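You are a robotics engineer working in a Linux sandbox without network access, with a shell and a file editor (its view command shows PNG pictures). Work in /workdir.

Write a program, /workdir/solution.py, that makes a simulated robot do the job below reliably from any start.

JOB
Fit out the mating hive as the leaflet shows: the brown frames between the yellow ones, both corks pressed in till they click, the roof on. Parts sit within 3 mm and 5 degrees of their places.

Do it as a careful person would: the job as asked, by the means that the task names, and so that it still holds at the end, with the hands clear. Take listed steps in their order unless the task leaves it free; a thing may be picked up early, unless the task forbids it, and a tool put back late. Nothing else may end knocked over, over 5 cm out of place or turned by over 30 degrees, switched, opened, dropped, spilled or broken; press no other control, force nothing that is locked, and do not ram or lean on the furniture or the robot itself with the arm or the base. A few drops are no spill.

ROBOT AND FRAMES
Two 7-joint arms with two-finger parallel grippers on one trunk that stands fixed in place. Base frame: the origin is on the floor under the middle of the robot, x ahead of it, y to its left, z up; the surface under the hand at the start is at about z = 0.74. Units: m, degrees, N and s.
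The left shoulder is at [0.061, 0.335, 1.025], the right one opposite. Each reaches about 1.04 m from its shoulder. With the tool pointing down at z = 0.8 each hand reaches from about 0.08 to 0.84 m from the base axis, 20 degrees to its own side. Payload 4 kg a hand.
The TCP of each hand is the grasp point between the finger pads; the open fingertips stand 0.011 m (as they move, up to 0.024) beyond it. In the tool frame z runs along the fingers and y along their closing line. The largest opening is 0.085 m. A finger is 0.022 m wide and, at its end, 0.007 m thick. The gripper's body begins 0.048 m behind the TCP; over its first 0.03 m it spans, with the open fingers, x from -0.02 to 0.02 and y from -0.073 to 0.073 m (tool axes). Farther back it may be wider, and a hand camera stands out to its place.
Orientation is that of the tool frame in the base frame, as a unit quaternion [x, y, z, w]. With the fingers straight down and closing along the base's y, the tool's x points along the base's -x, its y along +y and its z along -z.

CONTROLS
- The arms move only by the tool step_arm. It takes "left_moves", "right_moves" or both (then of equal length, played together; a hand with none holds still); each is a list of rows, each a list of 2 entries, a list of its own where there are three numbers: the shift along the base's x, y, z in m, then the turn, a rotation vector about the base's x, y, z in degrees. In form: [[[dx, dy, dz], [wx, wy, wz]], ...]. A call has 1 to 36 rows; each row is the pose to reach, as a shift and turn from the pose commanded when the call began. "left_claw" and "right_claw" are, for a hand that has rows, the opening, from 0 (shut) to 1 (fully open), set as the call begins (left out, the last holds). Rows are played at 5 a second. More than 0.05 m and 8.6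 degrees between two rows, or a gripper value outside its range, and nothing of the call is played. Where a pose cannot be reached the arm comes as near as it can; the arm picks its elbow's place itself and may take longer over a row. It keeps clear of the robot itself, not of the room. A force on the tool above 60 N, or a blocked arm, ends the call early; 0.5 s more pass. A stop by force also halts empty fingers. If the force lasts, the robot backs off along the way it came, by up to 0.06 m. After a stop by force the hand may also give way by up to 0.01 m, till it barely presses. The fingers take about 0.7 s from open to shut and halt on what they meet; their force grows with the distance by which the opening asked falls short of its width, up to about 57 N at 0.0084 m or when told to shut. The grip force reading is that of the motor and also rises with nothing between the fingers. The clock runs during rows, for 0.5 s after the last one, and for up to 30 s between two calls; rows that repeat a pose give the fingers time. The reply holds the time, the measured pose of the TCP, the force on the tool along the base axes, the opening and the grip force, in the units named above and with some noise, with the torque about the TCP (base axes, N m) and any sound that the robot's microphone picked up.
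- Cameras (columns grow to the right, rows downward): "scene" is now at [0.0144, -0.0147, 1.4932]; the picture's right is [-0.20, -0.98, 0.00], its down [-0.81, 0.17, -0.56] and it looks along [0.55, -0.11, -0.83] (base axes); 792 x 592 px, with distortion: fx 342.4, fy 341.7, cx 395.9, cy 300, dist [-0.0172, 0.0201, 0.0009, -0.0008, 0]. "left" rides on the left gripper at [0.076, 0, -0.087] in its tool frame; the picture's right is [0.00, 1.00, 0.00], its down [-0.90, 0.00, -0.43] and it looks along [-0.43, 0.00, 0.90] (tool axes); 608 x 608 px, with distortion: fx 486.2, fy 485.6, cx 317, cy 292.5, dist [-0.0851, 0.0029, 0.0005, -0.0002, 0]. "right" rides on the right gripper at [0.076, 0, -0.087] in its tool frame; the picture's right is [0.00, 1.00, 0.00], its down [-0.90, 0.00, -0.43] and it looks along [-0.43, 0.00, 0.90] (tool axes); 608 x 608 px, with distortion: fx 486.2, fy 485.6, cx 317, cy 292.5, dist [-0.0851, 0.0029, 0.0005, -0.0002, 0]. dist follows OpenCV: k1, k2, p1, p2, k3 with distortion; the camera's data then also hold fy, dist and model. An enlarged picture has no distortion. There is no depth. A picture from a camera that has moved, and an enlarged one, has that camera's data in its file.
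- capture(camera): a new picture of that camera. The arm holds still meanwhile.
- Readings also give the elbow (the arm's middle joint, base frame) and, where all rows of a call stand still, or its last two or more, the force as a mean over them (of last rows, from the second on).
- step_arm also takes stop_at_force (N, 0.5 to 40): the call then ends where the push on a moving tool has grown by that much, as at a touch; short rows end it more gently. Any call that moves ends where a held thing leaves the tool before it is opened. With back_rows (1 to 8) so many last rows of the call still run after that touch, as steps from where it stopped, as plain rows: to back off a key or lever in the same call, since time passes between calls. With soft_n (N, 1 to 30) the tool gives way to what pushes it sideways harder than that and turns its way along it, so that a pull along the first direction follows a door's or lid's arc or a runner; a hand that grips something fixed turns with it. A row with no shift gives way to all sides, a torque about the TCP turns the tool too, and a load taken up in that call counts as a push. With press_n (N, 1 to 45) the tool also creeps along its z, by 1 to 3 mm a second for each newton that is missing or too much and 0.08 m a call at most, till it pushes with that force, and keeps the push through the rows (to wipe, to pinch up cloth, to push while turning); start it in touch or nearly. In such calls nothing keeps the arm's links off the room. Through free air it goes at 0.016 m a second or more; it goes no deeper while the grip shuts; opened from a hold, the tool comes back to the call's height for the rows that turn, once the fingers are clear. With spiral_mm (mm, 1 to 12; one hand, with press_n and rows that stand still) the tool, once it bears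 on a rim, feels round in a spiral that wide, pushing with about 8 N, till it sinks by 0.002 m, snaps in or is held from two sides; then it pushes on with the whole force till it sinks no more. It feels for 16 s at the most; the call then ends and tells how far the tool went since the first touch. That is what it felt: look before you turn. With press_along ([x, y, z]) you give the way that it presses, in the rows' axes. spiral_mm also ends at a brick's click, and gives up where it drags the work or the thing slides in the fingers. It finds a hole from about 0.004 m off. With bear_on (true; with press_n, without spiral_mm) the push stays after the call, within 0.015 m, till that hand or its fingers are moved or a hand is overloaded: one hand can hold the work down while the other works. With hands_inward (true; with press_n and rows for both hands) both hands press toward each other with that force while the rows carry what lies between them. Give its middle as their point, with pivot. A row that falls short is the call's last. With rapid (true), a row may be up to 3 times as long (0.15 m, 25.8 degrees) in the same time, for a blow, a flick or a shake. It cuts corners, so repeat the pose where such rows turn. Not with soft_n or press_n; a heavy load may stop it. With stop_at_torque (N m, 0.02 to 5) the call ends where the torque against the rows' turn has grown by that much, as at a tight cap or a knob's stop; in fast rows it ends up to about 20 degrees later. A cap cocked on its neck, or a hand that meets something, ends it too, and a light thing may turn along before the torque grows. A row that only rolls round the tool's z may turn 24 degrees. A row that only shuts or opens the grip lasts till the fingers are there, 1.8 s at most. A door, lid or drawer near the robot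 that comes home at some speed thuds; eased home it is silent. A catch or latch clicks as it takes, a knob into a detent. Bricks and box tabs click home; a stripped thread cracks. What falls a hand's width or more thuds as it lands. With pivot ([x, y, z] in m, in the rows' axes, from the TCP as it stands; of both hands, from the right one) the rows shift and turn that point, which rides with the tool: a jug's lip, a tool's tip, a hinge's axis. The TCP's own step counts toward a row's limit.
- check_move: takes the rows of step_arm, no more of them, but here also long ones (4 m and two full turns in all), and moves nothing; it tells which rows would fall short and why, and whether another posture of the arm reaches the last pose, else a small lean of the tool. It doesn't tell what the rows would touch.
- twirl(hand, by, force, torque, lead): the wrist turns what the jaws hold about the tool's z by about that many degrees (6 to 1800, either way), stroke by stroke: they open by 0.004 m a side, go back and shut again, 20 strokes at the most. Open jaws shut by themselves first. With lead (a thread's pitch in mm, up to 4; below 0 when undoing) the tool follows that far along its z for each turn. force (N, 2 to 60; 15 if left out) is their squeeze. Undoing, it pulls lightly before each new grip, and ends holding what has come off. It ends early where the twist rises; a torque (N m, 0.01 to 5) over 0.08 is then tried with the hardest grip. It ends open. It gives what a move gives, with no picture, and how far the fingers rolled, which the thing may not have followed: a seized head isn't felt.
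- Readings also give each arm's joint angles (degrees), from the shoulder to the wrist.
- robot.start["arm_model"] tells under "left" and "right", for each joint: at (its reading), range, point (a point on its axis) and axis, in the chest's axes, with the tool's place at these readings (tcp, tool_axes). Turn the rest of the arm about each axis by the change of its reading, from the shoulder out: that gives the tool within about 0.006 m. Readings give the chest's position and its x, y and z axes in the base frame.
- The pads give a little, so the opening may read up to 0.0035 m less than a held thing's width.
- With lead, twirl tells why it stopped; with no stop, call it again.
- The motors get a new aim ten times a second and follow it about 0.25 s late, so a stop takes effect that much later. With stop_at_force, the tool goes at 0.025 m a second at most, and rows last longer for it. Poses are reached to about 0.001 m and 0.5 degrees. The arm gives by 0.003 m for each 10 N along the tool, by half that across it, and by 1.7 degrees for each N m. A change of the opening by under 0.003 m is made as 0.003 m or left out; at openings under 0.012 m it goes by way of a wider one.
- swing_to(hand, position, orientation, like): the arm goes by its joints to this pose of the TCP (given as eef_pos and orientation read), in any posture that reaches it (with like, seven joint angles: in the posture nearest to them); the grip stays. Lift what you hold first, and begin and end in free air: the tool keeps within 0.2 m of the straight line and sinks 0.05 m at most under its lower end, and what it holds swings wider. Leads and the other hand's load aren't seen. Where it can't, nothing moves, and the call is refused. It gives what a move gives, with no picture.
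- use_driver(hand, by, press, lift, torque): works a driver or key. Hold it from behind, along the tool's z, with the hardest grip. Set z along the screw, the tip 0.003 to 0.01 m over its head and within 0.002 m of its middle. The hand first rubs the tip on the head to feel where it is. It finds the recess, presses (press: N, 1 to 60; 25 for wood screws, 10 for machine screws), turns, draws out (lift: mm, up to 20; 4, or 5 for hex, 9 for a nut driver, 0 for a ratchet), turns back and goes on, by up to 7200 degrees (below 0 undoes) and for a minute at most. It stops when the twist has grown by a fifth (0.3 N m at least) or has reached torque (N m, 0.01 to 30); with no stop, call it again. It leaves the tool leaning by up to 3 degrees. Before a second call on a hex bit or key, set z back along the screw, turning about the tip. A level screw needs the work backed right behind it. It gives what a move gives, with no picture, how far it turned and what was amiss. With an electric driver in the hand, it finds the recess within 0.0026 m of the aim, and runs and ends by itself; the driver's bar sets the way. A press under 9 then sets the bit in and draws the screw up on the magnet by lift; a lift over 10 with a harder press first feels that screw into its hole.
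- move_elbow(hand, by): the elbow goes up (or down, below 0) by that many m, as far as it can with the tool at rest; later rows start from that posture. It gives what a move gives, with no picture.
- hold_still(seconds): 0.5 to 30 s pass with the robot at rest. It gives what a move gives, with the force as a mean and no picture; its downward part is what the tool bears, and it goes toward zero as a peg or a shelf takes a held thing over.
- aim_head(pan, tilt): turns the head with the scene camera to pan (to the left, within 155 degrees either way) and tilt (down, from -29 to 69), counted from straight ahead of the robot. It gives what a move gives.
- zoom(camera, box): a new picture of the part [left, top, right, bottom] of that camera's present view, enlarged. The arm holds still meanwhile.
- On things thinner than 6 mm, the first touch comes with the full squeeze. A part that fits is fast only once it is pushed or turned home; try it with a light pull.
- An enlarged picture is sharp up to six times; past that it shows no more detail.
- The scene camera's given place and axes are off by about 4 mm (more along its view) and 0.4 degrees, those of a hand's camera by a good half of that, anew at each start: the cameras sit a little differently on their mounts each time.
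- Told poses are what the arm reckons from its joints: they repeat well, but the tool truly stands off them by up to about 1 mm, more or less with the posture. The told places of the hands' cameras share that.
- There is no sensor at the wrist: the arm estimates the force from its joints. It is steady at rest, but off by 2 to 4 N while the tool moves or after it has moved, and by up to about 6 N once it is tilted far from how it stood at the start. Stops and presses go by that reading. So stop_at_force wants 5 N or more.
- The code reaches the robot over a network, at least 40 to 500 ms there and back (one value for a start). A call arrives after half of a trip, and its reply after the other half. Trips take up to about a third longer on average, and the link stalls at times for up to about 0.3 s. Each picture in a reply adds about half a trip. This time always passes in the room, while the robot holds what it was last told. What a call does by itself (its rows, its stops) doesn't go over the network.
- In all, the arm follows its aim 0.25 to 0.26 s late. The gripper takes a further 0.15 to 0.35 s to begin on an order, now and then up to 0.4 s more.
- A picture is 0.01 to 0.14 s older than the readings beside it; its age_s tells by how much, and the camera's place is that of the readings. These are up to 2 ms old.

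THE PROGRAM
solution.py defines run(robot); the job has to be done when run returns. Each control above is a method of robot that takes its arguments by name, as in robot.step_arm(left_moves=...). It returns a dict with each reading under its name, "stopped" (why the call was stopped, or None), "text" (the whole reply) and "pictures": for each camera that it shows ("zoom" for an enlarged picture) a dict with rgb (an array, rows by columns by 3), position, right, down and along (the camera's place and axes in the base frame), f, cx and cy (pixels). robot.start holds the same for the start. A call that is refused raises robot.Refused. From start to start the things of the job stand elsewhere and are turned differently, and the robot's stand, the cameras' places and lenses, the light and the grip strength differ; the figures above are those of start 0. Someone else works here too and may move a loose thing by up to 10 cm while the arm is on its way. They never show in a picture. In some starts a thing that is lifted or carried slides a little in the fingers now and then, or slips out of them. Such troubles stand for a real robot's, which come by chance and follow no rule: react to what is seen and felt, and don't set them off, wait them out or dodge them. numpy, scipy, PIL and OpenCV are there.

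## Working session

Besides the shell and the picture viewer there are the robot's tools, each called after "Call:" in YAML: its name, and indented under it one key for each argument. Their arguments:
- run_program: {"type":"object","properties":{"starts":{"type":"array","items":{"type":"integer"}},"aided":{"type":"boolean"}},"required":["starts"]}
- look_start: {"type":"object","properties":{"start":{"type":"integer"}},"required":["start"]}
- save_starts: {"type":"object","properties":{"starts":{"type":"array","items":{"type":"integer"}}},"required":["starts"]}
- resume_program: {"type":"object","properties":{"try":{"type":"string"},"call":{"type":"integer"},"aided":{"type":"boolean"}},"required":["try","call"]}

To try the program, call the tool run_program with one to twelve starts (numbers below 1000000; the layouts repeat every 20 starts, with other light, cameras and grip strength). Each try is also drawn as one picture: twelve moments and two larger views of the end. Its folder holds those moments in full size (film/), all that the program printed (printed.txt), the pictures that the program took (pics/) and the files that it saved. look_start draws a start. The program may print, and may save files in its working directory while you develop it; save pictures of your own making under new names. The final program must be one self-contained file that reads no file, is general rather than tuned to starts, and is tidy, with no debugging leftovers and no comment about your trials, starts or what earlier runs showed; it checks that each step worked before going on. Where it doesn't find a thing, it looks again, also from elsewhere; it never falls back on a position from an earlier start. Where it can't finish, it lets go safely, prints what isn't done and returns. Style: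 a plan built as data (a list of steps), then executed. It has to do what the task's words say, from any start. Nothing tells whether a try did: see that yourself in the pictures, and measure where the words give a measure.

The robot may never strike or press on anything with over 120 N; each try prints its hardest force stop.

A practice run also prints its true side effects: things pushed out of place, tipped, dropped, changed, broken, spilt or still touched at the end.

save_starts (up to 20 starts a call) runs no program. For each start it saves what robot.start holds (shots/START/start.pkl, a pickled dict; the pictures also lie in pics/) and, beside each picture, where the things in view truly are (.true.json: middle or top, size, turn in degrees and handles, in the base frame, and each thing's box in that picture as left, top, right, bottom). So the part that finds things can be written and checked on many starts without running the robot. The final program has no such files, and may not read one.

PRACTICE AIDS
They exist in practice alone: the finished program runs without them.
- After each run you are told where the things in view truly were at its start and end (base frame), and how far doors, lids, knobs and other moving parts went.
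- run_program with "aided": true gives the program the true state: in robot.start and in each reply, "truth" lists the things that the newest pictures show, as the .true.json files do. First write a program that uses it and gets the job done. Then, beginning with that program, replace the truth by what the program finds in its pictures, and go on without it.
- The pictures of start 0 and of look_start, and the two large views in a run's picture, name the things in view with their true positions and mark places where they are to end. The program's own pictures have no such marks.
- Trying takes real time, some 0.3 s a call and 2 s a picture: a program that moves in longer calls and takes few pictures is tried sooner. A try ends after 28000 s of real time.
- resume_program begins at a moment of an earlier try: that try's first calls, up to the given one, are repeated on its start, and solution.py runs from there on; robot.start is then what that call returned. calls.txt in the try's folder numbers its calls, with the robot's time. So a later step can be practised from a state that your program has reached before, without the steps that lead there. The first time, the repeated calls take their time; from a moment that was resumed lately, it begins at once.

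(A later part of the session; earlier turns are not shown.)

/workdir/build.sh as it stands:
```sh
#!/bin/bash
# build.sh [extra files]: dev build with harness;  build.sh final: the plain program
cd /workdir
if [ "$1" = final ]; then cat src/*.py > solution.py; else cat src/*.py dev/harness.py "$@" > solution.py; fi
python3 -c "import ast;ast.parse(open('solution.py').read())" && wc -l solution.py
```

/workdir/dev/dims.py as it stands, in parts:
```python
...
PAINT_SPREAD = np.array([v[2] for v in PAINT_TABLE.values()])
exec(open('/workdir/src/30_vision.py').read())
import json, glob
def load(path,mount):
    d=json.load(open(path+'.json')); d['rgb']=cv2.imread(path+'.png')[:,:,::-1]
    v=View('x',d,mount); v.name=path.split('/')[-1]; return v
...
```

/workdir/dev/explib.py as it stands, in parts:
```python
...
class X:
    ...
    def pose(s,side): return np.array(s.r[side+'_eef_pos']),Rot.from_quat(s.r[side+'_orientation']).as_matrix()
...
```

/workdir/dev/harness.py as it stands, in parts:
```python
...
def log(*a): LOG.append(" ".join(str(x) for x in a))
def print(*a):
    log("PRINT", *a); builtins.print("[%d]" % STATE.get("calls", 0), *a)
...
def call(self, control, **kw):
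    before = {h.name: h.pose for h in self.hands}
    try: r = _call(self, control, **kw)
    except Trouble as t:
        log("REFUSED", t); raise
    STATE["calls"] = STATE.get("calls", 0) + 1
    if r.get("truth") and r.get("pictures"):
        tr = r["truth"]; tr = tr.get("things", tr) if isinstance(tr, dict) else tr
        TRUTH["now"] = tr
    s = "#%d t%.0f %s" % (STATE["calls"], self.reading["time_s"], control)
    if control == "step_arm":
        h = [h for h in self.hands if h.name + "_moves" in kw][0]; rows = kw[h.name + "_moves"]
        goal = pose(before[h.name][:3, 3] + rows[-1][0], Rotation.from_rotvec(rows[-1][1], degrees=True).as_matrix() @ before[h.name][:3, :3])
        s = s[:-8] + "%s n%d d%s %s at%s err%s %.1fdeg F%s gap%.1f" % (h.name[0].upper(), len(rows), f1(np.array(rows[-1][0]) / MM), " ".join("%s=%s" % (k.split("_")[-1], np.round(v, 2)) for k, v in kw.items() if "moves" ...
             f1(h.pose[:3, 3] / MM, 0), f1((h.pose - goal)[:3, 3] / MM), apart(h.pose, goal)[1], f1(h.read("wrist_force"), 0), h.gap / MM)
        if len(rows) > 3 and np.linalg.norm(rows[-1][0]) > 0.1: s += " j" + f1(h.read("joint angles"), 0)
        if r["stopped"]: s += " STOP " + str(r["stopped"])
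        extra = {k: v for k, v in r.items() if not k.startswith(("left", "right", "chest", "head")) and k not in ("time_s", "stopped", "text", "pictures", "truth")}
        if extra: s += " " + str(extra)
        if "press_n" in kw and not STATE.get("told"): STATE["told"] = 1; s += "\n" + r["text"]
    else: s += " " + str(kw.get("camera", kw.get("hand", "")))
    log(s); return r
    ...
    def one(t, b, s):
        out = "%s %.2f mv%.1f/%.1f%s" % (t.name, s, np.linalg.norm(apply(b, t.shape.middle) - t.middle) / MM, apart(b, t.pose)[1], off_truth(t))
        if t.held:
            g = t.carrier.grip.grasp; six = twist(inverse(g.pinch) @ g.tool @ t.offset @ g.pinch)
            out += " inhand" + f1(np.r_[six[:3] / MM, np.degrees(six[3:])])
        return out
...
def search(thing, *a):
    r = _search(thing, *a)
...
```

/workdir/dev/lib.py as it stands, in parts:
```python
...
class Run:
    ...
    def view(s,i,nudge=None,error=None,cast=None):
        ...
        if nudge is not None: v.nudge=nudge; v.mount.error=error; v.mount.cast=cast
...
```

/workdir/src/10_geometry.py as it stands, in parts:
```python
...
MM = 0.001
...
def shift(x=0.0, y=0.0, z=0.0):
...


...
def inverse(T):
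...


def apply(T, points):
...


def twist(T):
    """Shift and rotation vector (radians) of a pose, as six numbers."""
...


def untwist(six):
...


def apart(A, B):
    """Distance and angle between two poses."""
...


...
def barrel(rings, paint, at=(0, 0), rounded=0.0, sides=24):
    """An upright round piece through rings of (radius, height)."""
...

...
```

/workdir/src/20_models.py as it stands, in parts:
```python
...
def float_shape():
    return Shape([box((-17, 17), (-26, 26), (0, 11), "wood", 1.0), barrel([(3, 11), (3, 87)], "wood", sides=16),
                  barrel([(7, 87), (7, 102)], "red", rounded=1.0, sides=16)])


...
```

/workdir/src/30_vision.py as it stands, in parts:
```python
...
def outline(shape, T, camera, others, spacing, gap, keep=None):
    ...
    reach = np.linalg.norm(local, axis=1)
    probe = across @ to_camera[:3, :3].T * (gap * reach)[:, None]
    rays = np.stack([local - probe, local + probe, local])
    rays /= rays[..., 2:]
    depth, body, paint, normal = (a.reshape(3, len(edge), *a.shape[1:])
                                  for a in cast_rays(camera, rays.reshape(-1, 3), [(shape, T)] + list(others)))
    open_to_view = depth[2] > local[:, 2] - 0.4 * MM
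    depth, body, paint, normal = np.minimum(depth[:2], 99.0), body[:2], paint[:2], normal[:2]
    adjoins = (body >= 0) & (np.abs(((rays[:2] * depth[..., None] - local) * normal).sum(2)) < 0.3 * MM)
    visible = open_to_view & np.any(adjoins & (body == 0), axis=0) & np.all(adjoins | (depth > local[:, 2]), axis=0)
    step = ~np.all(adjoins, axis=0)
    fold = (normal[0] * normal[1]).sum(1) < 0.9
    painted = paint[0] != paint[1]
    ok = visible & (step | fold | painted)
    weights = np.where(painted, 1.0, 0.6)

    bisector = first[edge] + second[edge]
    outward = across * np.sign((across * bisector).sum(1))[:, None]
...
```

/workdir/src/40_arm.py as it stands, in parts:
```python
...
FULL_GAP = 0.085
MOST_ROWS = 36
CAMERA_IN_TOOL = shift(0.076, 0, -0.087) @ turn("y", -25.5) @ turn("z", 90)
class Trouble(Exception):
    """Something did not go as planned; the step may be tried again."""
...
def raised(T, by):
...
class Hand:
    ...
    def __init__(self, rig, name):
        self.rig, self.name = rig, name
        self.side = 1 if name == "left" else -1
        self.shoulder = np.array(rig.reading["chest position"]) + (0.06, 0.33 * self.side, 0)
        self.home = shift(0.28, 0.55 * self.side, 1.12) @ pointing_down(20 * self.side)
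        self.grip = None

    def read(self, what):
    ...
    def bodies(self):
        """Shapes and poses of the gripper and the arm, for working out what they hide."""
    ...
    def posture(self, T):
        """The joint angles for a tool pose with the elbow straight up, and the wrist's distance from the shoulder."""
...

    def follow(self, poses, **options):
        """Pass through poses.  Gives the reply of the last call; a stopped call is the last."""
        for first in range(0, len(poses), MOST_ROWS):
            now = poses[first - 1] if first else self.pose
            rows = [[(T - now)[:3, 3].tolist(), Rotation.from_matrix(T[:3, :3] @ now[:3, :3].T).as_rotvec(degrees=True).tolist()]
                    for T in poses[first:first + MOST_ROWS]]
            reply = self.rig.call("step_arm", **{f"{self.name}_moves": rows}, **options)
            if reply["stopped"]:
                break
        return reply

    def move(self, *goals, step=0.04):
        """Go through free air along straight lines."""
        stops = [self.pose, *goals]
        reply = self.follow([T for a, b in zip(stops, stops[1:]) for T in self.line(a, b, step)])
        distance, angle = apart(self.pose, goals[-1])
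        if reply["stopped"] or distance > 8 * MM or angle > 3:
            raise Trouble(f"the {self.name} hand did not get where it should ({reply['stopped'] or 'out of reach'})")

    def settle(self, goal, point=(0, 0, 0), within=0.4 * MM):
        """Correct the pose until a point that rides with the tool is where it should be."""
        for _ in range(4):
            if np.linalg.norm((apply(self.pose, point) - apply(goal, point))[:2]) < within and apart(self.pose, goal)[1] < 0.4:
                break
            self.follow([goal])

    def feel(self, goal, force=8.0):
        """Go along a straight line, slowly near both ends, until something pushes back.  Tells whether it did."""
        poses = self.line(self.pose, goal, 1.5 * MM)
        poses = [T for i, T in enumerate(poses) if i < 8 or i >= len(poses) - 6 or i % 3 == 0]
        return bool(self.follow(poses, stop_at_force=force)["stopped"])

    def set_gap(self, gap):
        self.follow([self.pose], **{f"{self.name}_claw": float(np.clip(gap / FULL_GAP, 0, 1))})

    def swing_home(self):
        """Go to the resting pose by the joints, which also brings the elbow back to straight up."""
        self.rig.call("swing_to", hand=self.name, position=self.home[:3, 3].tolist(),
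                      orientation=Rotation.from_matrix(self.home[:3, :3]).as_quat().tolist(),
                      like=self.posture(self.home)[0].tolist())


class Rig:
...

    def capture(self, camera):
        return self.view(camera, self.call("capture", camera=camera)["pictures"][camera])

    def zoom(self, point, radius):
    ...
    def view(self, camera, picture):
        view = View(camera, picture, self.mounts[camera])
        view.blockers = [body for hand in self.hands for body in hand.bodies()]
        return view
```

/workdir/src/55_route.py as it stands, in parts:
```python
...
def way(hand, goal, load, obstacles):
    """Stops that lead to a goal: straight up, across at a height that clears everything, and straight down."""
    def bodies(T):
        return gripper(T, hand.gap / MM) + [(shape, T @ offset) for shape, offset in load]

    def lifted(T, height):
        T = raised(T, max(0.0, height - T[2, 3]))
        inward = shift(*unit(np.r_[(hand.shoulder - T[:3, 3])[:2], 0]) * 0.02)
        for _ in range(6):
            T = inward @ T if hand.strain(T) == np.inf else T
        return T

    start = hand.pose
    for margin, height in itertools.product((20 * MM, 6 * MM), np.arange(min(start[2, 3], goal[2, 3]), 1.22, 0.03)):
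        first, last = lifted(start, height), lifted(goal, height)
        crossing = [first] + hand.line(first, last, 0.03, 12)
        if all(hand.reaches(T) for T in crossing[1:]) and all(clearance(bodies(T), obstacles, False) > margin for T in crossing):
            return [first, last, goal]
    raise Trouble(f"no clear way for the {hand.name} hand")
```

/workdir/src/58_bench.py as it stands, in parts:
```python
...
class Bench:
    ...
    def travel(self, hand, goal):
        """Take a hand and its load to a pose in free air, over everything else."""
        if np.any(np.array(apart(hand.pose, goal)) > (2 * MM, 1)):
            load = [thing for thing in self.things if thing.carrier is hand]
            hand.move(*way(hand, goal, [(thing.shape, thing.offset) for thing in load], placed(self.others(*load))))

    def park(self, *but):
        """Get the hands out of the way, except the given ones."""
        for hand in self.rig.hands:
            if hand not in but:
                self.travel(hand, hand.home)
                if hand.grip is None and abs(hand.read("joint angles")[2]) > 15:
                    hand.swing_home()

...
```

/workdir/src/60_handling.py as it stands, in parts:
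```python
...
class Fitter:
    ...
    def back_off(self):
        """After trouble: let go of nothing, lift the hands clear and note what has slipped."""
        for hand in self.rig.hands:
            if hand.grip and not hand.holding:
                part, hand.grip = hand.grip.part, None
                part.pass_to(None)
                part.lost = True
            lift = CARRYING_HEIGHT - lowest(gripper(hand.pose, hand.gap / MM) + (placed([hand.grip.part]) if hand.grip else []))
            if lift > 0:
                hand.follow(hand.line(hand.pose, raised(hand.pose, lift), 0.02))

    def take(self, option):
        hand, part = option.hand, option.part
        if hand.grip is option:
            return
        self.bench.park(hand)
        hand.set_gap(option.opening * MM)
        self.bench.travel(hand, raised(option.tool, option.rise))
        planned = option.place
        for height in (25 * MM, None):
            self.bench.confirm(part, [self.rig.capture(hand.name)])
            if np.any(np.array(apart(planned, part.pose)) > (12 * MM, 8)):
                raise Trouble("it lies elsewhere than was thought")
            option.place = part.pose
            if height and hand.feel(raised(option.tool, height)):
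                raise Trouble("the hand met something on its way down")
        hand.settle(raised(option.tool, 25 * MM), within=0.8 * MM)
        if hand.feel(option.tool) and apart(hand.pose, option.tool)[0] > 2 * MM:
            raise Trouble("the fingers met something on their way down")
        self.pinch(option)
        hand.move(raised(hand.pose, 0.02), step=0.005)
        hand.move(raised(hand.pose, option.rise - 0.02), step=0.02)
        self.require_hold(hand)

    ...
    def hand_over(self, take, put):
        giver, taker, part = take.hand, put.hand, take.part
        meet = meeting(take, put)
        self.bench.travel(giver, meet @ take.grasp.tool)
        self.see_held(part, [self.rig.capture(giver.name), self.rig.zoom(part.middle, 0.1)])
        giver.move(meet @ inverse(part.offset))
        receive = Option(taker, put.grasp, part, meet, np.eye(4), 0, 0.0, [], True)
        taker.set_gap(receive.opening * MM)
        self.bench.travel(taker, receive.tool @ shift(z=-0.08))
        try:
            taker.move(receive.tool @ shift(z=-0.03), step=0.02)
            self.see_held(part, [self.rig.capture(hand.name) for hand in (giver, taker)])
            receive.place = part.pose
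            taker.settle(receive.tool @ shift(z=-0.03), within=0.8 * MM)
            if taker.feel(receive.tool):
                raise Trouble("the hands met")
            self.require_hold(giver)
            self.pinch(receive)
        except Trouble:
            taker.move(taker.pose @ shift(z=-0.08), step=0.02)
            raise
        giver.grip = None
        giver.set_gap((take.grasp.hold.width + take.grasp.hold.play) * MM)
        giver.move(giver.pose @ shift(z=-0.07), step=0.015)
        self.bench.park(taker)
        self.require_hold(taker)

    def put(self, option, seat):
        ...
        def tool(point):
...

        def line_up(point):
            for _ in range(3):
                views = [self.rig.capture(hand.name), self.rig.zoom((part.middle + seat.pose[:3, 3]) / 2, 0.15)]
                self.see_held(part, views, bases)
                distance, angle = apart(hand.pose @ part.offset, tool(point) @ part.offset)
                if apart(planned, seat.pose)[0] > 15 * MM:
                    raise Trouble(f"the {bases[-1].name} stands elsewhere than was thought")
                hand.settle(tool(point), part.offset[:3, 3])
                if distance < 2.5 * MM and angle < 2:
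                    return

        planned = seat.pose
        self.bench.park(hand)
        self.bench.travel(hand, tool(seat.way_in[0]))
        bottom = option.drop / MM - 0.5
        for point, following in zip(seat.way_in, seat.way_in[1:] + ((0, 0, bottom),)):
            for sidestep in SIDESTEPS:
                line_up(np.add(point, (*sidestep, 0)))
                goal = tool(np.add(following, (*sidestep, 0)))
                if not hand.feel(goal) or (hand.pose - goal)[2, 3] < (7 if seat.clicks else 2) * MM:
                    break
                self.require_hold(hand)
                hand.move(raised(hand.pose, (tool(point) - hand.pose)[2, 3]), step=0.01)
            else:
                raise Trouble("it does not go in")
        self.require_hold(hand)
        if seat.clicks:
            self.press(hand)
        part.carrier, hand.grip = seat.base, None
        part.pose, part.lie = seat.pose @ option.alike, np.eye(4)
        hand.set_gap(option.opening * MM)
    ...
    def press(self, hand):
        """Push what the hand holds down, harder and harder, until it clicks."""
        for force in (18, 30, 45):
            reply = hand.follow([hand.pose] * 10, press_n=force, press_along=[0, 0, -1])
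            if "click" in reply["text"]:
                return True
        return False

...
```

```bash
cd /workdir && export OMP_NUM_THREADS=1 OPENBLAS_NUM_THREADS=1 && cat > /tmp/a.py <<'EOF'
exec(open('/workdir/dev/lib.py').read())
R=Run('008')
for i,p in enumerate(R.pics[:48]):
    if p['camera']=='scene': continue
    v=R.view(i); h=R.rig.hands[v.camera=='right']
    print(p['call'],v.camera,p['reading']['time_s'],(twist(inverse(h.pose@CAMERA_IN_TOOL)@v.told)*1000).round(1), h.read('eef_pos'), v.told[:3,3])
print(R.pics[20]['reading'].keys())
EOF
python3 /tmp/a.py; sed -n 33,40p runs/008_start1/calls.txt
```

```text
12 left 25.8 [-1.3  0.6 -1.   1.5 -1.  -1.8] [ 0.4428 -0.0528  1.0306] [ 0.4183 -0.1027  1.1328]
14 left 29.2 [ 0.1 -0.9 -1.   0.2 -1.2  2.7] [ 0.4723 -0.0474  1.0314] [ 0.515  -0.0863  1.1328]
16 left 32.6 [ 1.4 -0.1 -1.1 -0.3 -0.3  0.6] [ 0.473  -0.0206  1.0297] [0.5213 0.0083 1.1318]
20 right 45.7 [-0.6 -0.7 -0.5  0.3 -1.8  2.6] [ 0.4735 -0.0462  1.0315] [ 0.5192 -0.0803  1.1327]
23 right 50.9 [ 1.1 -0.7 -0.8 -0.2 -0.8  1.8] [ 0.4735 -0.018   1.0316] [0.5201 0.0146 1.1333]
26 right 56.1 [ 1.6  1.1 -0.1 -0.3 -0.3  2.5] [ 0.4468 -0.0111  1.0321] [0.4278 0.0408 1.1333]
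34 left 98.3 [ 0.9  0.1 -1.3  0.4  1.5  1.1] [0.3702 0.2782 0.9216] [0.4527 0.308  0.9987]
37 left 107.4 [ 1.2  0.3 -1.2  0.8  0.1  1. ] [0.3691 0.2772 0.7986] [0.4515 0.3075 0.8754]
43 left 120.4 [ 1.2  1.2  0.6  0.2 -0.3  0.6] [0.4196 0.0247 1.0494] [0.4207 0.1385 1.0629]
49 left 129.0 [ 1.1  1.4  0.7 -0.1 -0.7  1.3] [0.4197 0.0269 1.0484] [0.4207 0.1405 1.0622]
50 right 129.0 [-1.5  1.2 -1.   1.9 -4.5 -0.4] [ 0.4198 -0.0319  1.0752] [ 0.4214 -0.1472  1.0896]
64 right 158.6 [-0.7  2.2  1.   1.3  0.6 -1.1] [ 0.3707 -0.0116  0.9469] [ 0.2835 -0.0223  1.0195]
69 right 162.3 [-0.6  1.7  0.6  0.1 -1.9  2. ] [ 0.3686 -0.0114  0.949 ] [ 0.2813 -0.023   1.0221]
76 right 173.2 [-0.6  1.9  0.9  1.2 -0.6  1.8] [ 0.3768 -0.0096  0.8661] [ 0.2898 -0.0212  0.9391]
85 right 186.0 [-0.2  1.4  0.6 -0.5 -1.   1.1] [ 0.3786 -0.0103  0.903 ] [ 0.2903 -0.0221  0.975 ]
91 left 204.5 [ 0.9 -0.1 -1.4  0.5 -1.7  1.4] [0.5757 0.1606 1.0076] [0.6666 0.1679 1.0807]
93 left 214.2 [ 1.1 -0.2 -1.2  0.2 -0.3  2.5] [0.574  0.159  0.8953] [0.6643 0.1659 0.969 ]
102 left 232.6 [-1.4  1.8 -0.3  1.   1.1  0.1] [ 0.4773 -0.0758  0.9991] [ 0.3892 -0.087   1.0727]
108 left 237.2 [-1.   1.7  0.2 -0.8 -1.4  1. ] [ 0.474  -0.0761  1.0002] [ 0.3868 -0.087   1.0742]
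115 left 245.5 [-1.2  1.8 -0.1  2.1 -0.9  1. ] [ 0.4744 -0.0763  0.9761] [ 0.387  -0.0876  1.0502]
124 left 261.4 [-1.2  1.9  0.2 -0.1  0.3  1.8] [ 0.4743 -0.0753  0.9501] [ 0.3869 -0.0864  1.0237]
129 left 269.4 [-0.9 -0.8 -1.2 -1.5 -1.3  1.8] [0.4532 0.494  0.9979] [0.4525 0.4172 1.0861]
132 left 278.6 [-1.2  0.3 -1.4  0.5 -0.3  1.7] [0.4515 0.4906 0.8728] [0.4521 0.414  0.961 ]
140 left 295.0 [-1.1 -0.4 -1.  -1.   0.2  2.9] [ 0.4527 -0.1119  0.9802] [ 0.4622 -0.1881  1.068 ]
150 left 313.7 [-1.1 -0.4 -1.1 -0.4 -1.1  2.5] [ 0.4507 -0.1117  0.939 ] [ 0.4602 -0.1874  1.0273]
155 left 321.5 [-0.3 -0.2 -1.3 -0.4 -1.   2. ] [0.3479 0.3901 1.001 ] [0.4144 0.3281 1.0743]
158 left 330.6 [-0.1 -0.5 -1.6 -0.8 -1.9  0.7] [0.3459 0.3886 0.8763] [0.4121 0.3256 0.9497]
165 left 346.4 [ 1.1  1.6  0.2  3.  -2.1  2. ] [ 0.4829 -0.1054  0.9918] [ 0.4738 -0.0165  1.064 ]
dict_keys(['stopped', 'time_s', 'left_eef_pos', 'left_orientation', 'left_wrist_force', 'left_moment', 'left_finger_gap', 'left_grip_force', 'left_joint angles', 'left_elbow', 'right_eef_pos', 'right_orientation', 'right_wrist_force', 'right_moment', 'right_finger_gap', 'right_grip_force', 'right_joint angles', 'right_elbow', "right joints allow a turn about the tool's z of", 'chest position', 'chest axes', 'head pan, tilt', 'truth'])
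33 98.3 s step_arm
34 98.5 s capture
35 106.5 s step_arm
36 107.4 s step_arm
37 107.6 s capture
38 111.4 s step_arm
39 113.4 s step_arm
40 115.2 s step_arm
```

View /tmp/show.png

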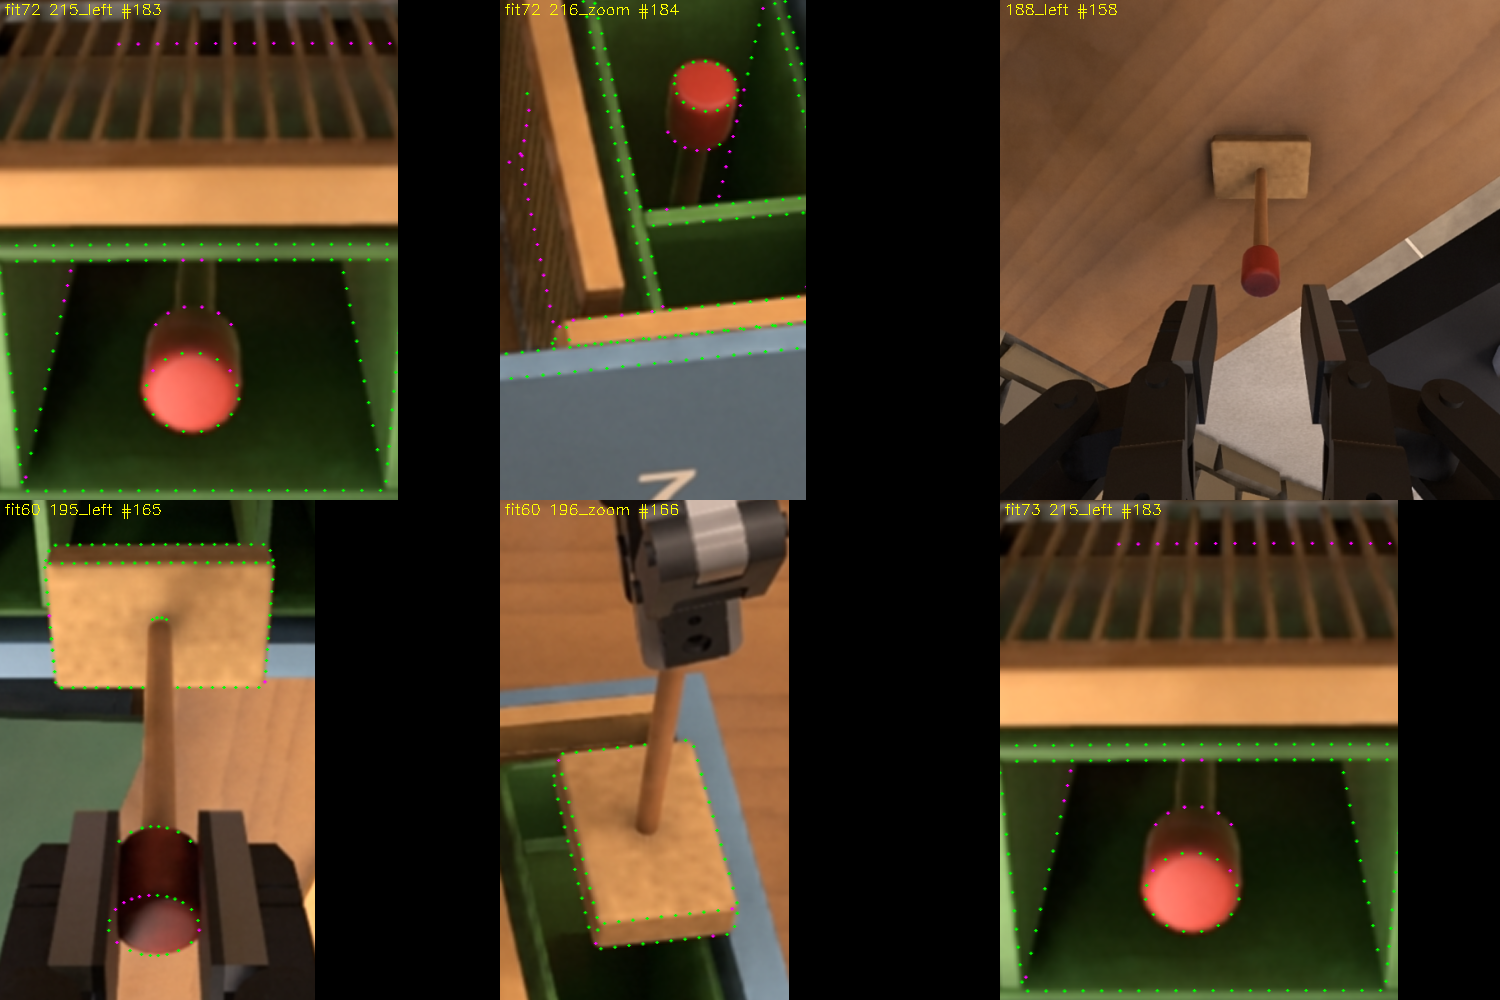

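```bash
cd /workdir && export OMP_NUM_THREADS=1 OPENBLAS_NUM_THREADS=1 && cat > /tmp/a.py <<'EOF'
exec(open('/workdir/dev/lib.py').read())
R=Run('008')
for cam in ('left','right'):
    A=[];B=[];info=[]
    for i,p in enumerate(R.pics):
        if p['camera']!=cam or p['call']>215: continue
        v=R.view(i); h=R.rig.hands[v.camera=='right']
        d=(v.told[:3,3]-apply(h.pose,CAMERA_IN_TOOL[:3,3]))*1000
        A.append(np.c_[h.pose[:3,:3],np.eye(3)]); B.append(d); info.append((p['call'],h.pose[:3,3].round(2)))
    x=np.linalg.lstsq(np.vstack(A),np.hstack(B),rcond=None)[0]; print(cam,x.round(2))
    for a,b,i in zip(A,B,info): print(i,(b-a[:,:3]@x[:3]).round(1))
print(json.load(open(R.files[8]+'.json')))
EOF
python3 /tmp/a.py
```

```text
left [-0.33 -0.03 -0.12  1.2  -0.95  0.85]
(12, array([ 0.44, -0.05,  1.03])) [ 1.1 -0.6  1.1]
(14, array([ 0.47, -0.05,  1.03])) [ 1.  -1.1  0.7]
(16, array([ 0.47, -0.02,  1.03])) [ 1.4 -0.8  1. ]
(34, array([0.37, 0.28, 0.92])) [ 1.2 -0.5  1. ]
(37, array([0.37, 0.28, 0.8 ])) [ 1.1 -0.9  1. ]
(43, array([0.42, 0.02, 1.05])) [ 1.2 -0.9  0.5]
(49, array([0.42, 0.03, 1.05])) [ 1.1 -1.   0.7]
(91, array([0.58, 0.16, 1.01])) [ 1.3 -0.8  0.9]
(93, array([0.57, 0.16, 0.9 ])) [ 1.3 -1.   0.7]
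(102, array([ 0.48, -0.08,  1.  ])) [ 1.1 -1.2  1.1]
(108, array([ 0.47, -0.08,  1.  ])) [ 1.3 -0.8  0.7]
(115, array([ 0.47, -0.08,  0.98])) [ 1.2 -1.   0.9]
(124, array([ 0.47, -0.08,  0.95])) [ 1.5 -1.   0.7]
(129, array([0.45, 0.49, 1.  ])) [ 0.8 -1.6  0.7]
(132, array([0.45, 0.49, 0.87])) [ 1.2 -0.7  1.3]
(140, array([ 0.45, -0.11,  0.98])) [ 1.2 -1.   0.7]
(150, array([ 0.45, -0.11,  0.94])) [ 1.2 -1.   0.7]
(155, array([0.35, 0.39, 1.  ])) [ 1.  -0.6  0.8]
(158, array([0.35, 0.39, 0.88])) [ 1.2 -1.1  0.9]
(165, array([ 0.48, -0.11,  0.99])) [ 1.3 -1.   0.6]
(169, array([ 0.48, -0.11,  0.99])) [ 1.1 -1.5  0.8]
(174, array([ 0.48, -0.11,  0.97])) [ 1.1 -0.8  1.1]
(183, array([ 0.48, -0.11,  0.94])) [ 1.6 -0.8  0.7]
(197, array([0.65, 0.02, 1.09])) [ 1.4 -1.1  1. ]
(200, array([0.69, 0.38, 1.09])) [ 1.3 -1.4  1. ]
(207, array([ 0.44, -0.04,  1.09])) [ 1.3 -0.4  0.9]
(209, array([0.45, 0.39, 1.09])) [ 1. -1.  1.]
right [-0.41  0.08 -0.09  1.56 -0.35  0.45]
(20, array([ 0.47, -0.05,  1.03])) [ 1.3 -0.2  0.3]
(23, array([ 0.47, -0.02,  1.03])) [ 1.7 -0.   0.6]
(26, array([ 0.45, -0.01,  1.03])) [ 1.7 -0.   0.3]
(50, array([ 0.42, -0.03,  1.08])) [ 1.5 -0.7  1.2]
(64, array([ 0.37, -0.01,  0.95])) [ 2.1 -0.5  0.3]
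(69, array([ 0.37, -0.01,  0.95])) [ 1.5 -0.5  0.3]
(76, array([ 0.38, -0.01,  0.87])) [ 1.8 -0.5  0.2]
(85, array([ 0.38, -0.01,  0.9 ])) [ 1.1 -0.2  0.1]
(204, array([ 0.69, -0.38,  1.09])) [ 1.7 -0.3  0.8]
(212, array([ 0.45, -0.39,  1.09])) [ 1.3 -0.5  0.3]
{'position': [0.515, -0.0863, 1.1328], 'right': [-0.6722, -0.7403, -0.0023], 'down': [-0.7195, 0.6527, 0.2371], 'along': [-0.1741, 0.161, -0.9714], 'f': 486.2, 'cx': 317.0, 'cy': 292.5, 'fy': 485.6, 'dist': [-0.0851, 0.0029, 0.0005, -0.0002, 0], 'model': 'radial', 'age_s': 0.065}
```

```bash
cd /workdir && python3 - <<'EOF'
import re, numpy as np
for H,name in (('L','left'),('R','right')):
    e=np.zeros(3); out=[]
    for l in open('runs/008_start1/log.txt'):
        m=re.match(r'#(\d+) t\d+ (\S+) (.*)',l)
        if not m or int(m[1])>184: continue
        if m[2]=='swing_to' and name in m[3]: e=np.zeros(3); out.append('|')
        if m[2]==H:
            d=np.array(eval(re.search(r' d(\(.*?\))',l)[1])); e=e+eval(re.search(r'err(\(.*?\))',l)[1])
            out.append('%s:d(%.0f,%.0f,%.0f)e(%.1f,%.1f,%.1f)'%(m[1],*d,*e))
    print(' '.join(out[-62:]),'\n')
EOF
```

```text
94:d(-0,0,0)e(-0.3,0.1,-0.0) 95:d(0,-0,0)e(-0.3,0.4,-0.2) 96:d(-0,-0,-25)e(-0.0,0.3,0.3) 97:d(0,0,0)e(0.1,0.4,0.2) 98:d(0,0,20)e(-0.0,0.5,0.2) 99:d(0,0,118)e(0.1,0.3,-0.1) 101:d(-97,-235,-8)e(-0.0,0.5,-0.9) 104:d(-3,-0,1)e(-0.5,0.5,-0.3) 105:d(0,-0,-1)e(0.4,0.2,-0.3) 106:d(-1,0,0)e(0.2,0.0,-0.2) 107:d(0,0,-0)e(0.0,0.2,-0.1) 110:d(-0,-0,0)e(0.3,0.6,0.5) 111:d(-0,-0,-1)e(-0.2,0.0,-0.2) 112:d(0,1,1)e(0.4,0.3,0.7) 113:d(-1,-0,-1)e(-0.3,0.4,0.5) 114:d(1,-0,-24)e(0.4,0.3,0.1) 117:d(-0,0,0)e(-0.3,0.0,0.1) 118:d(1,0,0)e(0.2,-0.1,0.4) 119:d(-0,0,-0)e(-0.3,-0.7,0.2) 120:d(1,1,-106)e(0.5,0.1,1.2) 121:d(0,0,0)e(0.3,0.1,0.1) 122:d(0,0,20)e(-0.1,-0.1,0.3)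 123:d(0,0,60)e(-0.3,0.2,0.3) 127:d(0,0,0)e(-0.3,0.1,0.3) 128:d(-21,569,48)e(-0.1,0.4,0.3) 130:d(-2,-3,-124)e(-0.0,-0.2,0.5) 131:d(-0,-0,-2)e(0.2,-0.3,0.7) 133:d(0,2,0)e(-0.0,0.3,0.9) 134:d(0,-1,-25)e(-0.2,-0.1,0.3) 135:d(0,0,0)e(-0.1,-0.1,0.2) 136:d(0,0,20)e(-0.2,0.1,0.9) 137:d(0,0,130)e(0.1,-0.2,0.6) 139:d(1,-603,-18)e(0.1,-0.7,0.8) 142:d(-1,0,-1)e(0.2,0.1,0.4) 143:d(-0,-1,0)e(0.6,-0.2,0.7) 144:d(-0,0,-0)e(0.5,-0.7,1.0) 145:d(0,0,-0)e(0.3,0.0,0.5) 146:d(0,-0,-120)e(0.3,0.1,1.6) 147:d(0,0,0)e(0.0,0.2,0.6) 148:d(0,0,20)e(0.2,-0.7,0.5) 149:d(0,0,60)e(-0.4,0.0,1.2) 153:d(0,0,0)e(-0.5,0.0,1.2) 154:d(-103,502,63)e(-0.3,-0.2,0.9) 156:d(-2,-2,-123)e(-0.3,-0.1,0.2) 157:d(-0,-0,-2)e(-0.1,-0.1,1.1) 159:d(-0,-0,-25)e(-0.3,-0.1,0.2) 160:d(0,0,0)e(-0.3,-0.1,0.9) 161:d(0,0,20)e(-0.6,-0.2,0.9) 162:d(0,0,130)e(-0.7,0.0,1.2) 164:d(138,-493,-10)e(-0.7,-0.4,2.1) 167:d(-0,-1,-2)e(0.1,-0.1,1.0) 168:d(-1,-0,1)e(-0.2,0.1,1.8) 171:d(1,-1,-1)e(0.0,0.0,0.9) 172:d(-0,0,1)e(0.0,0.3,1.8) 173:d(-0,0,-21)e(-0.1,-0.3,0.6) 176:d(0,-0,1)e(-0.8,-0.2,1.2) 177:d(1,-0,-1)e(-0.1,-0.2,1.7) 178:d(-1,0,-0)e(0.2,0.3,1.7) 179:d(-2,3,-105)e(-0.3,0.0,5.1) 180:d(0,0,0)e(-0.3,0.1,5.1) 181:d(0,0,20)e(-0.3,0.0,1.3) 182:d(0,0,60)e(-0.2,0.1,1.6) 

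| 19:d(193,504,-88)e(0.0,0.3,-0.3) 22:d(0,28,0)e(-0.2,0.6,-0.5) 25:d(-27,7,0)e(0.0,0.3,-0.2) 28:d(-167,-539,88)e(-0.6,-0.4,-0.6) | | 46:d(0,0,0)e(0.0,0.1,0.0) 47:d(140,484,-7)e(0.0,0.1,0.2) 48:d(0,34,-37)e(-0.2,0.6,0.0) 51:d(1,-1,-0)e(0.2,-0.8,1.2) 52:d(-0,1,-1)e(0.2,0.2,0.2) 53:d(-0,-1,1)e(0.7,0.0,0.5) 54:d(-0,0,-0)e(0.0,-0.7,0.6) 55:d(1,21,-22)e(0.3,-0.3,0.8) 56:d(0,0,0)e(0.0,-0.4,0.8) 62:d(-48,0,-73)e(-0.4,-0.1,0.2) 63:d(-1,0,-32)e(-0.7,-0.6,0.1) 66:d(-2,1,2)e(0.5,-0.1,0.8) 67:d(-1,-0,-1)e(0.0,0.2,0.0) 68:d(0,-0,1)e(-0.2,-0.2,0.5) 71:d(1,0,-0)e(0.1,-0.3,1.0) 72:d(-0,0,-0)e(0.4,-0.3,0.1) 73:d(-0,-0,1)e(-0.2,-0.7,0.4) 74:d(1,0,-0)e(0.2,-0.4,0.5) 75:d(8,1,-82)e(-0.6,0.4,0.1) 78:d(1,-0,0)e(-1.1,-0.3,0.1) 79:d(0,1,0)e(-1.1,-0.7,0.4) 80:d(0,0,-0)e(-0.9,-0.3,0.5) 81:d(-0,-0,-44)e(-0.5,-0.2,1.8) 82:d(0,0,0)e(-0.4,-0.4,0.4) 83:d(0,0,20)e(-0.1,-0.2,0.8) 84:d(0,0,60)e(0.1,-0.7,0.7) 87:d(-99,-540,217)e(-0.5,0.1,0.6) | | | | | | 
```

```bash
cd /workdir && tail -1 runs/008_start1/log.txt && python3 - <<'EOF'
import re
def edit(p,*pairs):
    s=open(p).read()
    for a,b in pairs:
        assert s.count(a)==1,(p,a,s.count(a)); s=s.replace(a,b)
    open(p,'w').write(s)
open('dev/ed.py','w').write('''def edit(p,*pairs):
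    p='/workdir/'+p; s=open(p).read()
    for a,b in pairs:
        assert s.count(a)==1,(p,a,s.count(a)); s=s.replace(a,b)
    open(p,'w').write(s)
def between(p,a,b,new):
    p='/workdir/'+p; s=open(p).read(); assert s.count(a)==1,(a,s.count(a)); i=s.index(a); j=s.index(b,i) if b else len(s)
    open(p,'w').write(s[:i]+new+s[j:])
''')
exec(open('dev/ed.py').read())
between('src/40_arm.py','    def follow(self','    def swing_home','''    def follow(self, poses, **options):
        """Pass through poses.  Gives the reply of the last call; a stopped call is the last.

        Rows count from the pose last commanded, so that is kept track of, and drawn toward the measured one.
        """
        for first in range(0, len(poses), MOST_ROWS):
            batch = poses[first:first + MOST_ROWS]
            rows = [[(T - self.aim)[:3, 3].tolist(),
                     Rotation.from_matrix(T[:3, :3] @ self.aim[:3, :3].T).as_rotvec(degrees=True).tolist()] for T in batch]
            reply = self.rig.call("step_arm", **{f"{self.name}_moves": rows}, **options)
            miss = twist(inverse(batch[-1]) @ self.pose)
            astray = reply["stopped"] or "press_n" in options or np.linalg.norm(miss[:3]) > 5 * MM
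            self.aim = batch[-1] @ untwist(miss if astray else miss / 5)
            if reply["stopped"]:
                break
        return reply

    def move(self, *goals, step=0.04):
        """Go through free air along straight lines."""
        stops = [self.aim, *goals]
        reply = self.follow([T for a, b in zip(stops, stops[1:]) for T in self.line(a, b, step)])
        if not reply["stopped"] and 2 * MM < apart(self.pose, goals[-1])[0] < 0.03:
            self.aim = self.pose
            reply = self.follow(self.line(self.aim, goals[-1], step))
        distance, angle = apart(self.pose, goals[-1])
        if reply["stopped"] or distance > 8 * MM or angle > 3:
            raise Trouble(f"the {self.name} hand did not get where it should ({reply['stopped'] or 'out of reach'})")

    def feel(self, *goals, force=8.0):
        """Go along straight lines, slowly near their ends, until something pushes back.  Tells whether it did."""
        poses = []
        for start, goal in zip((self.aim,) + goals, goals):
            line = self.line(start, goal, 1.5 * MM, 1.5)
            poses += [T for i, T in enumerate(line) if i < 8 or i >= len(line) - 6 or i % 3 == 0]
        return bool(self.follow(poses, stop_at_force=force)["stopped"])

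    def lift(self, height):
        """Go straight up, gently at first."""
        gentle = raised(self.aim, min(height, 0.02))
        reply = self.follow(self.line(self.aim, gentle, 0.005) + self.line(gentle, raised(self.aim, height), 0.02))
        if reply["stopped"]:
            raise Trouble(f"the {self.name} hand was stopped on its way up ({reply['stopped']})")

    def set_gap(self, gap):
        self.follow([self.aim], **{f"{self.name}_claw": float(np.clip(gap / FULL_GAP, 0, 1))})

''')
edit('src/40_arm.py',('''        self.grip = None
''','''        self.aim = self.pose
        self.grip = None
'''),('''like=self.posture(self.home)[0].tolist())
''','''like=self.posture(self.home)[0].tolist())
        self.aim = self.pose
'''),('''    def capture(self, camera):
''','''    def capture(self, camera):
        self.call("hold_still", seconds=0.5)
'''),('''        view.blockers = [body for hand in self.hands for body in hand.bodies()]
''','''        for hand in self.hands:
            view.blockers += hand.bodies()
            if hand.name == camera:
                view.told[:3, 3] = apply(hand.pose, CAMERA_IN_TOOL[:3, 3])
'''))
edit('src/30_vision.py',('''    adjoins = (body >= 0) & (np.abs(((rays[:2] * depth[..., None] - local) * normal).sum(2)) < 0.3 * MM)
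''','''    flush = 0.3 * MM + 1.3 * gap * reach * ~sharp[edge]
    adjoins = (body >= 0) & (np.abs(((rays[:2] * depth[..., None] - local) * normal).sum(2)) < flush)
'''))
edit('src/20_models.py',('barrel([(3, 11), (3, 87)], "wood", sides=16)','barrel([(3, 11), (3, 87)], "any", sides=16)'))
edit('src/55_route.py',('start = hand.pose\n','start = hand.aim\n'))
edit('src/58_bench.py',('''            if hand not in but:
                self.travel(hand, hand.home)
                if hand.grip is None and abs(hand.read("joint angles")[2]) > 15:
''','''            if hand not in but and apart(hand.pose, hand.home)[0] > 0.02:
                self.travel(hand, hand.home)
                if hand.grip is None:
'''),('np.array(apart(hand.pose, goal)) > (2 * MM, 1)','np.array(apart(hand.aim, goal)) > (2 * MM, 1)'))
edit('src/60_handling.py',('''hand.follow(hand.line(hand.pose, raised(hand.pose, lift), 0.02))''','hand.lift(lift)'),
('''        hand.settle(raised(option.tool, 25 * MM), within=0.8 * MM)
        if hand.feel(option.tool) and''','''        if hand.feel(raised(option.tool, 24 * MM), option.tool) and'''),
('''        hand.move(raised(hand.pose, 0.02), step=0.005)
        hand.move(raised(hand.pose, option.rise - 0.02), step=0.02)
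''','''        hand.lift(option.rise)
'''),
('''            taker.settle(receive.tool @ shift(z=-0.03), within=0.8 * MM)
            if taker.feel(receive.tool):''','''            if taker.feel(receive.tool @ shift(z=-0.029), receive.tool):'''),
('taker.move(taker.pose @','taker.move(taker.aim @'),('giver.move(giver.pose @','giver.move(giver.aim @'),
('''                hand.settle(tool(point), part.offset[:3, 3])
                if distance < 2.5 * MM and angle < 2:
                    return
''','''                if distance < 3 * MM and angle < 2:
                    return
                hand.move(tool(point), step=0.01)
'''),
('''                line_up(np.add(point, (*sidestep, 0)))
                goal = tool(np.add(following, (*sidestep, 0)))
                if not hand.feel(goal) or''','''                line_up(point)
                start, goal = (tool(np.add(p, (*sidestep, 0))) for p in (point, following))
                if not hand.feel(start, start, goal) or'''),
('''hand.move(raised(hand.pose, (tool(point) - hand.pose)[2, 3]), step=0.01)''','hand.lift((start - hand.aim)[2, 3])'),
('''        hand.move(raised(hand.pose, 0.02), step=0.005)
        hand.move(raised(hand.pose, 0.06), step=0.02)
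''','''        hand.lift(0.08)
'''),('[hand.pose] * 10','[hand.aim] * 10'))
edit('dev/harness.py',('before = {h.name: h.pose for h in self.hands}','before = {h.name: h.aim for h in self.hands}'),
 ('''    else: s += " " + str''','''    elif control == "hold_still" and kw["seconds"] == 0.5 or control in ("capture", "zoom"): return r
    else: s += " " + str'''))
EOF
./build.sh
```

```text
cpu 87 s
1865 solution.py
```

Call:
run_program:
  starts: [1,0,3]
  aided: true

```text
start 1: the program ran to its end; ended at 769 s after 361 calls; force stops 0; side effects: none; picture: runs/009_start1/film.png
truly, at the start (base frame, m): mating hive middle [0.454, -0.032, 0.802], turned -83.0 degrees; foundation frame middle [0.564, 0.249, 0.811], turned -86.0 degrees; comb frame middle [0.557, 0.349, 0.811], turned -86.0 degrees; comb frame middle [0.561, 0.299, 0.811], turned -86.0 degrees; foundation frame middle [0.568, 0.2, 0.811], turned -86.0 degrees; queen grid middle [0.571, 0.158, 0.807], turned -86.0 degrees; syrup feeder middle [0.481, 0.492, 0.79], turned -91.0 degrees; feeder float middle [0.343, 0.391, 0.791], turned 136.0 degrees; entrance gate middle [0.374, 0.28, 0.745], turned -69.0 degrees; crown board middle [0.665, -0.368, 0.752], turned 83.0 degrees; hive roof middle [0.377, -0.335, 0.781], turned -102.0 degrees; feed hole cork middle [0.29, 0.012, 0.751], turned -106.0 degrees; feed hole cork middle [0.303, -0.088, 0.751], turned 44.0 degrees; gate rest middle [0.36, 0.165, 0.753], turned -90.0 degrees; frame holder middle [0.564, 0.259, 0.802], turned -86.0 degrees
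truly, at the end (base frame, m): mating hive middle [0.456, -0.032, 0.802], turned -84.0 degrees; entrance gate middle [0.384, -0.01, 0.783], turned -84.0 degrees; crown board middle [0.473, -0.031, 0.876], turned -83.0 degrees; hive roof middle [0.472, -0.03, 0.895], turned 96.0 degrees; feed hole cork middle [0.464, 0.048, 0.876], turned -30.0 degrees; feed hole cork middle [0.482, -0.109, 0.876], turned 120.0 degrees
[361] The hive is fitted out.

start 0: the program ran to its end; ended at 162 s after 77 calls; force stops 0; side effects: mh gate is still touched; picture: runs/009_start0/film.png
truly, at the start (base frame, m): mating hive middle [0.568, -0.096, 0.802], turned -79.0 degrees; foundation frame middle [0.558, 0.212, 0.811], turned -82.0 degrees; comb frame middle [0.545, 0.311, 0.811], turned -82.0 degrees; comb frame middle [0.552, 0.261, 0.811], turned -82.0 degrees; foundation frame middle [0.565, 0.162, 0.811], turned -82.0 degrees; queen grid middle [0.571, 0.121, 0.807], turned -82.0 degrees; syrup feeder middle [0.383, 0.233, 0.79], turned 30.0 degrees; feeder float middle [0.387, -0.024, 0.791], turned 116.0 degrees; entrance gate middle [0.79, 0.121, 0.745], turned 0.0 degrees; crown board middle [0.641, -0.402, 0.752], turned -90.0 degrees; hive roof middle [0.434, -0.433, 0.781], turned -96.0 degrees; feed hole cork middle [0.393, -0.147, 0.751], turned -79.0 degrees; feed hole cork middle [0.328, -0.164, 0.751], turned -86.0 degrees; gate rest middle [0.41, 0.065, 0.753], turned -90.0 degrees; frame holder middle [0.557, 0.221, 0.802], turned -82.0 degrees
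truly, at the end (base frame, m): mating hive middle [0.568, -0.096, 0.802], turned -79.0 degrees; foundation frame middle [0.558, 0.212, 0.811], turned -82.0 degrees; comb frame middle [0.545, 0.311, 0.811], turned -82.0 degrees; comb frame middle [0.552, 0.261, 0.811], turned -82.0 degrees; foundation frame middle [0.565, 0.162, 0.811], turned -82.0 degrees; queen grid middle [0.571, 0.121, 0.807], turned -82.0 degrees; syrup feeder middle [0.383, 0.233, 0.79], turned 30.0 degrees; feeder float middle [0.387, -0.024, 0.791], turned 116.0 degrees; entrance gate middle [0.28, 0.55, 1.095], turned -74.0 degrees; crown board middle [0.641, -0.402, 0.752], turned -90.0 degrees; hive roof middle [0.434, -0.433, 0.781], turned -96.0 degrees; feed hole cork middle [0.393, -0.147, 0.751], turned -79.0 degrees; feed hole cork middle [0.328, -0.164, 0.751], turned -86.0 degrees
[49] entrance gate: it cannot be made out between the fingers
[52] entrance gate: it cannot be made out between the fingers
[55] entrance gate: it cannot be made out between the fingers
[58] entrance gate: it cannot be made out between the fingers
[61] entrance gate: it cannot be made out between the fingers
[64] entrance gate: it cannot be made out between the fingers
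[67] entrance gate: it cannot be made out between the fingers
[70] entrance gate: it cannot be made out between the fingers
[73] entrance gate: it cannot be made out between the fingers
[76] entrance gate: it cannot be made out between the fingers
[77] Not done: entrance gate, queen grid, feeder, float, first brown frame, second brown frame, first yellow frame, second yellow frame, crown board, first cork, second cork, roof

start 3: the program ran to its end; ended at 816 s after 361 calls; force stops 0; side effects: none; picture: runs/009_start3/film.png
truly, at the start (base frame, m): mating hive middle [0.451, -0.072, 0.802], turned -91.0 degrees; foundation frame middle [0.593, 0.232, 0.811], turned -87.0 degrees; comb frame middle [0.587, 0.332, 0.811], turned -87.0 degrees; comb frame middle [0.59, 0.282, 0.811], turned -87.0 degrees; foundation frame middle [0.596, 0.182, 0.811], turned -87.0 degrees; queen grid middle [0.599, 0.14, 0.807], turned -87.0 degrees; syrup feeder middle [0.327, 0.403, 0.79], turned 151.0 degrees; feeder float middle [0.359, 0.244, 0.791], turned 109.0 degrees; entrance gate middle [0.296, -0.014, 0.745], turned 148.0 degrees; crown board middle [0.712, -0.339, 0.752], turned -180.0 degrees; hive roof middle [0.36, -0.377, 0.781], turned -90.0 degrees; feed hole cork middle [0.276, -0.085, 0.751], turned -83.0 degrees; feed hole cork middle [0.301, -0.185, 0.751], turned -121.0 degrees; frame holder middle [0.593, 0.242, 0.802], turned -87.0 degrees; gate rest middle [0.36, 0.115, 0.753], turned -90.0 degrees; leaflet middle [0.819, 0.001, 0.873], turned -85.0 degrees
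truly, at the end (base frame, m): mating hive middle [0.451, -0.073, 0.802], turned -91.0 degrees; entrance gate middle [0.383, -0.041, 0.783], turned -91.0 degrees; crown board middle [0.468, -0.072, 0.876], turned -91.0 degrees; hive roof middle [0.467, -0.074, 0.895], turned 89.0 degrees; feed hole cork middle [0.469, 0.007, 0.876], turned -70.0 degrees
[361] The hive is fitted out.
```

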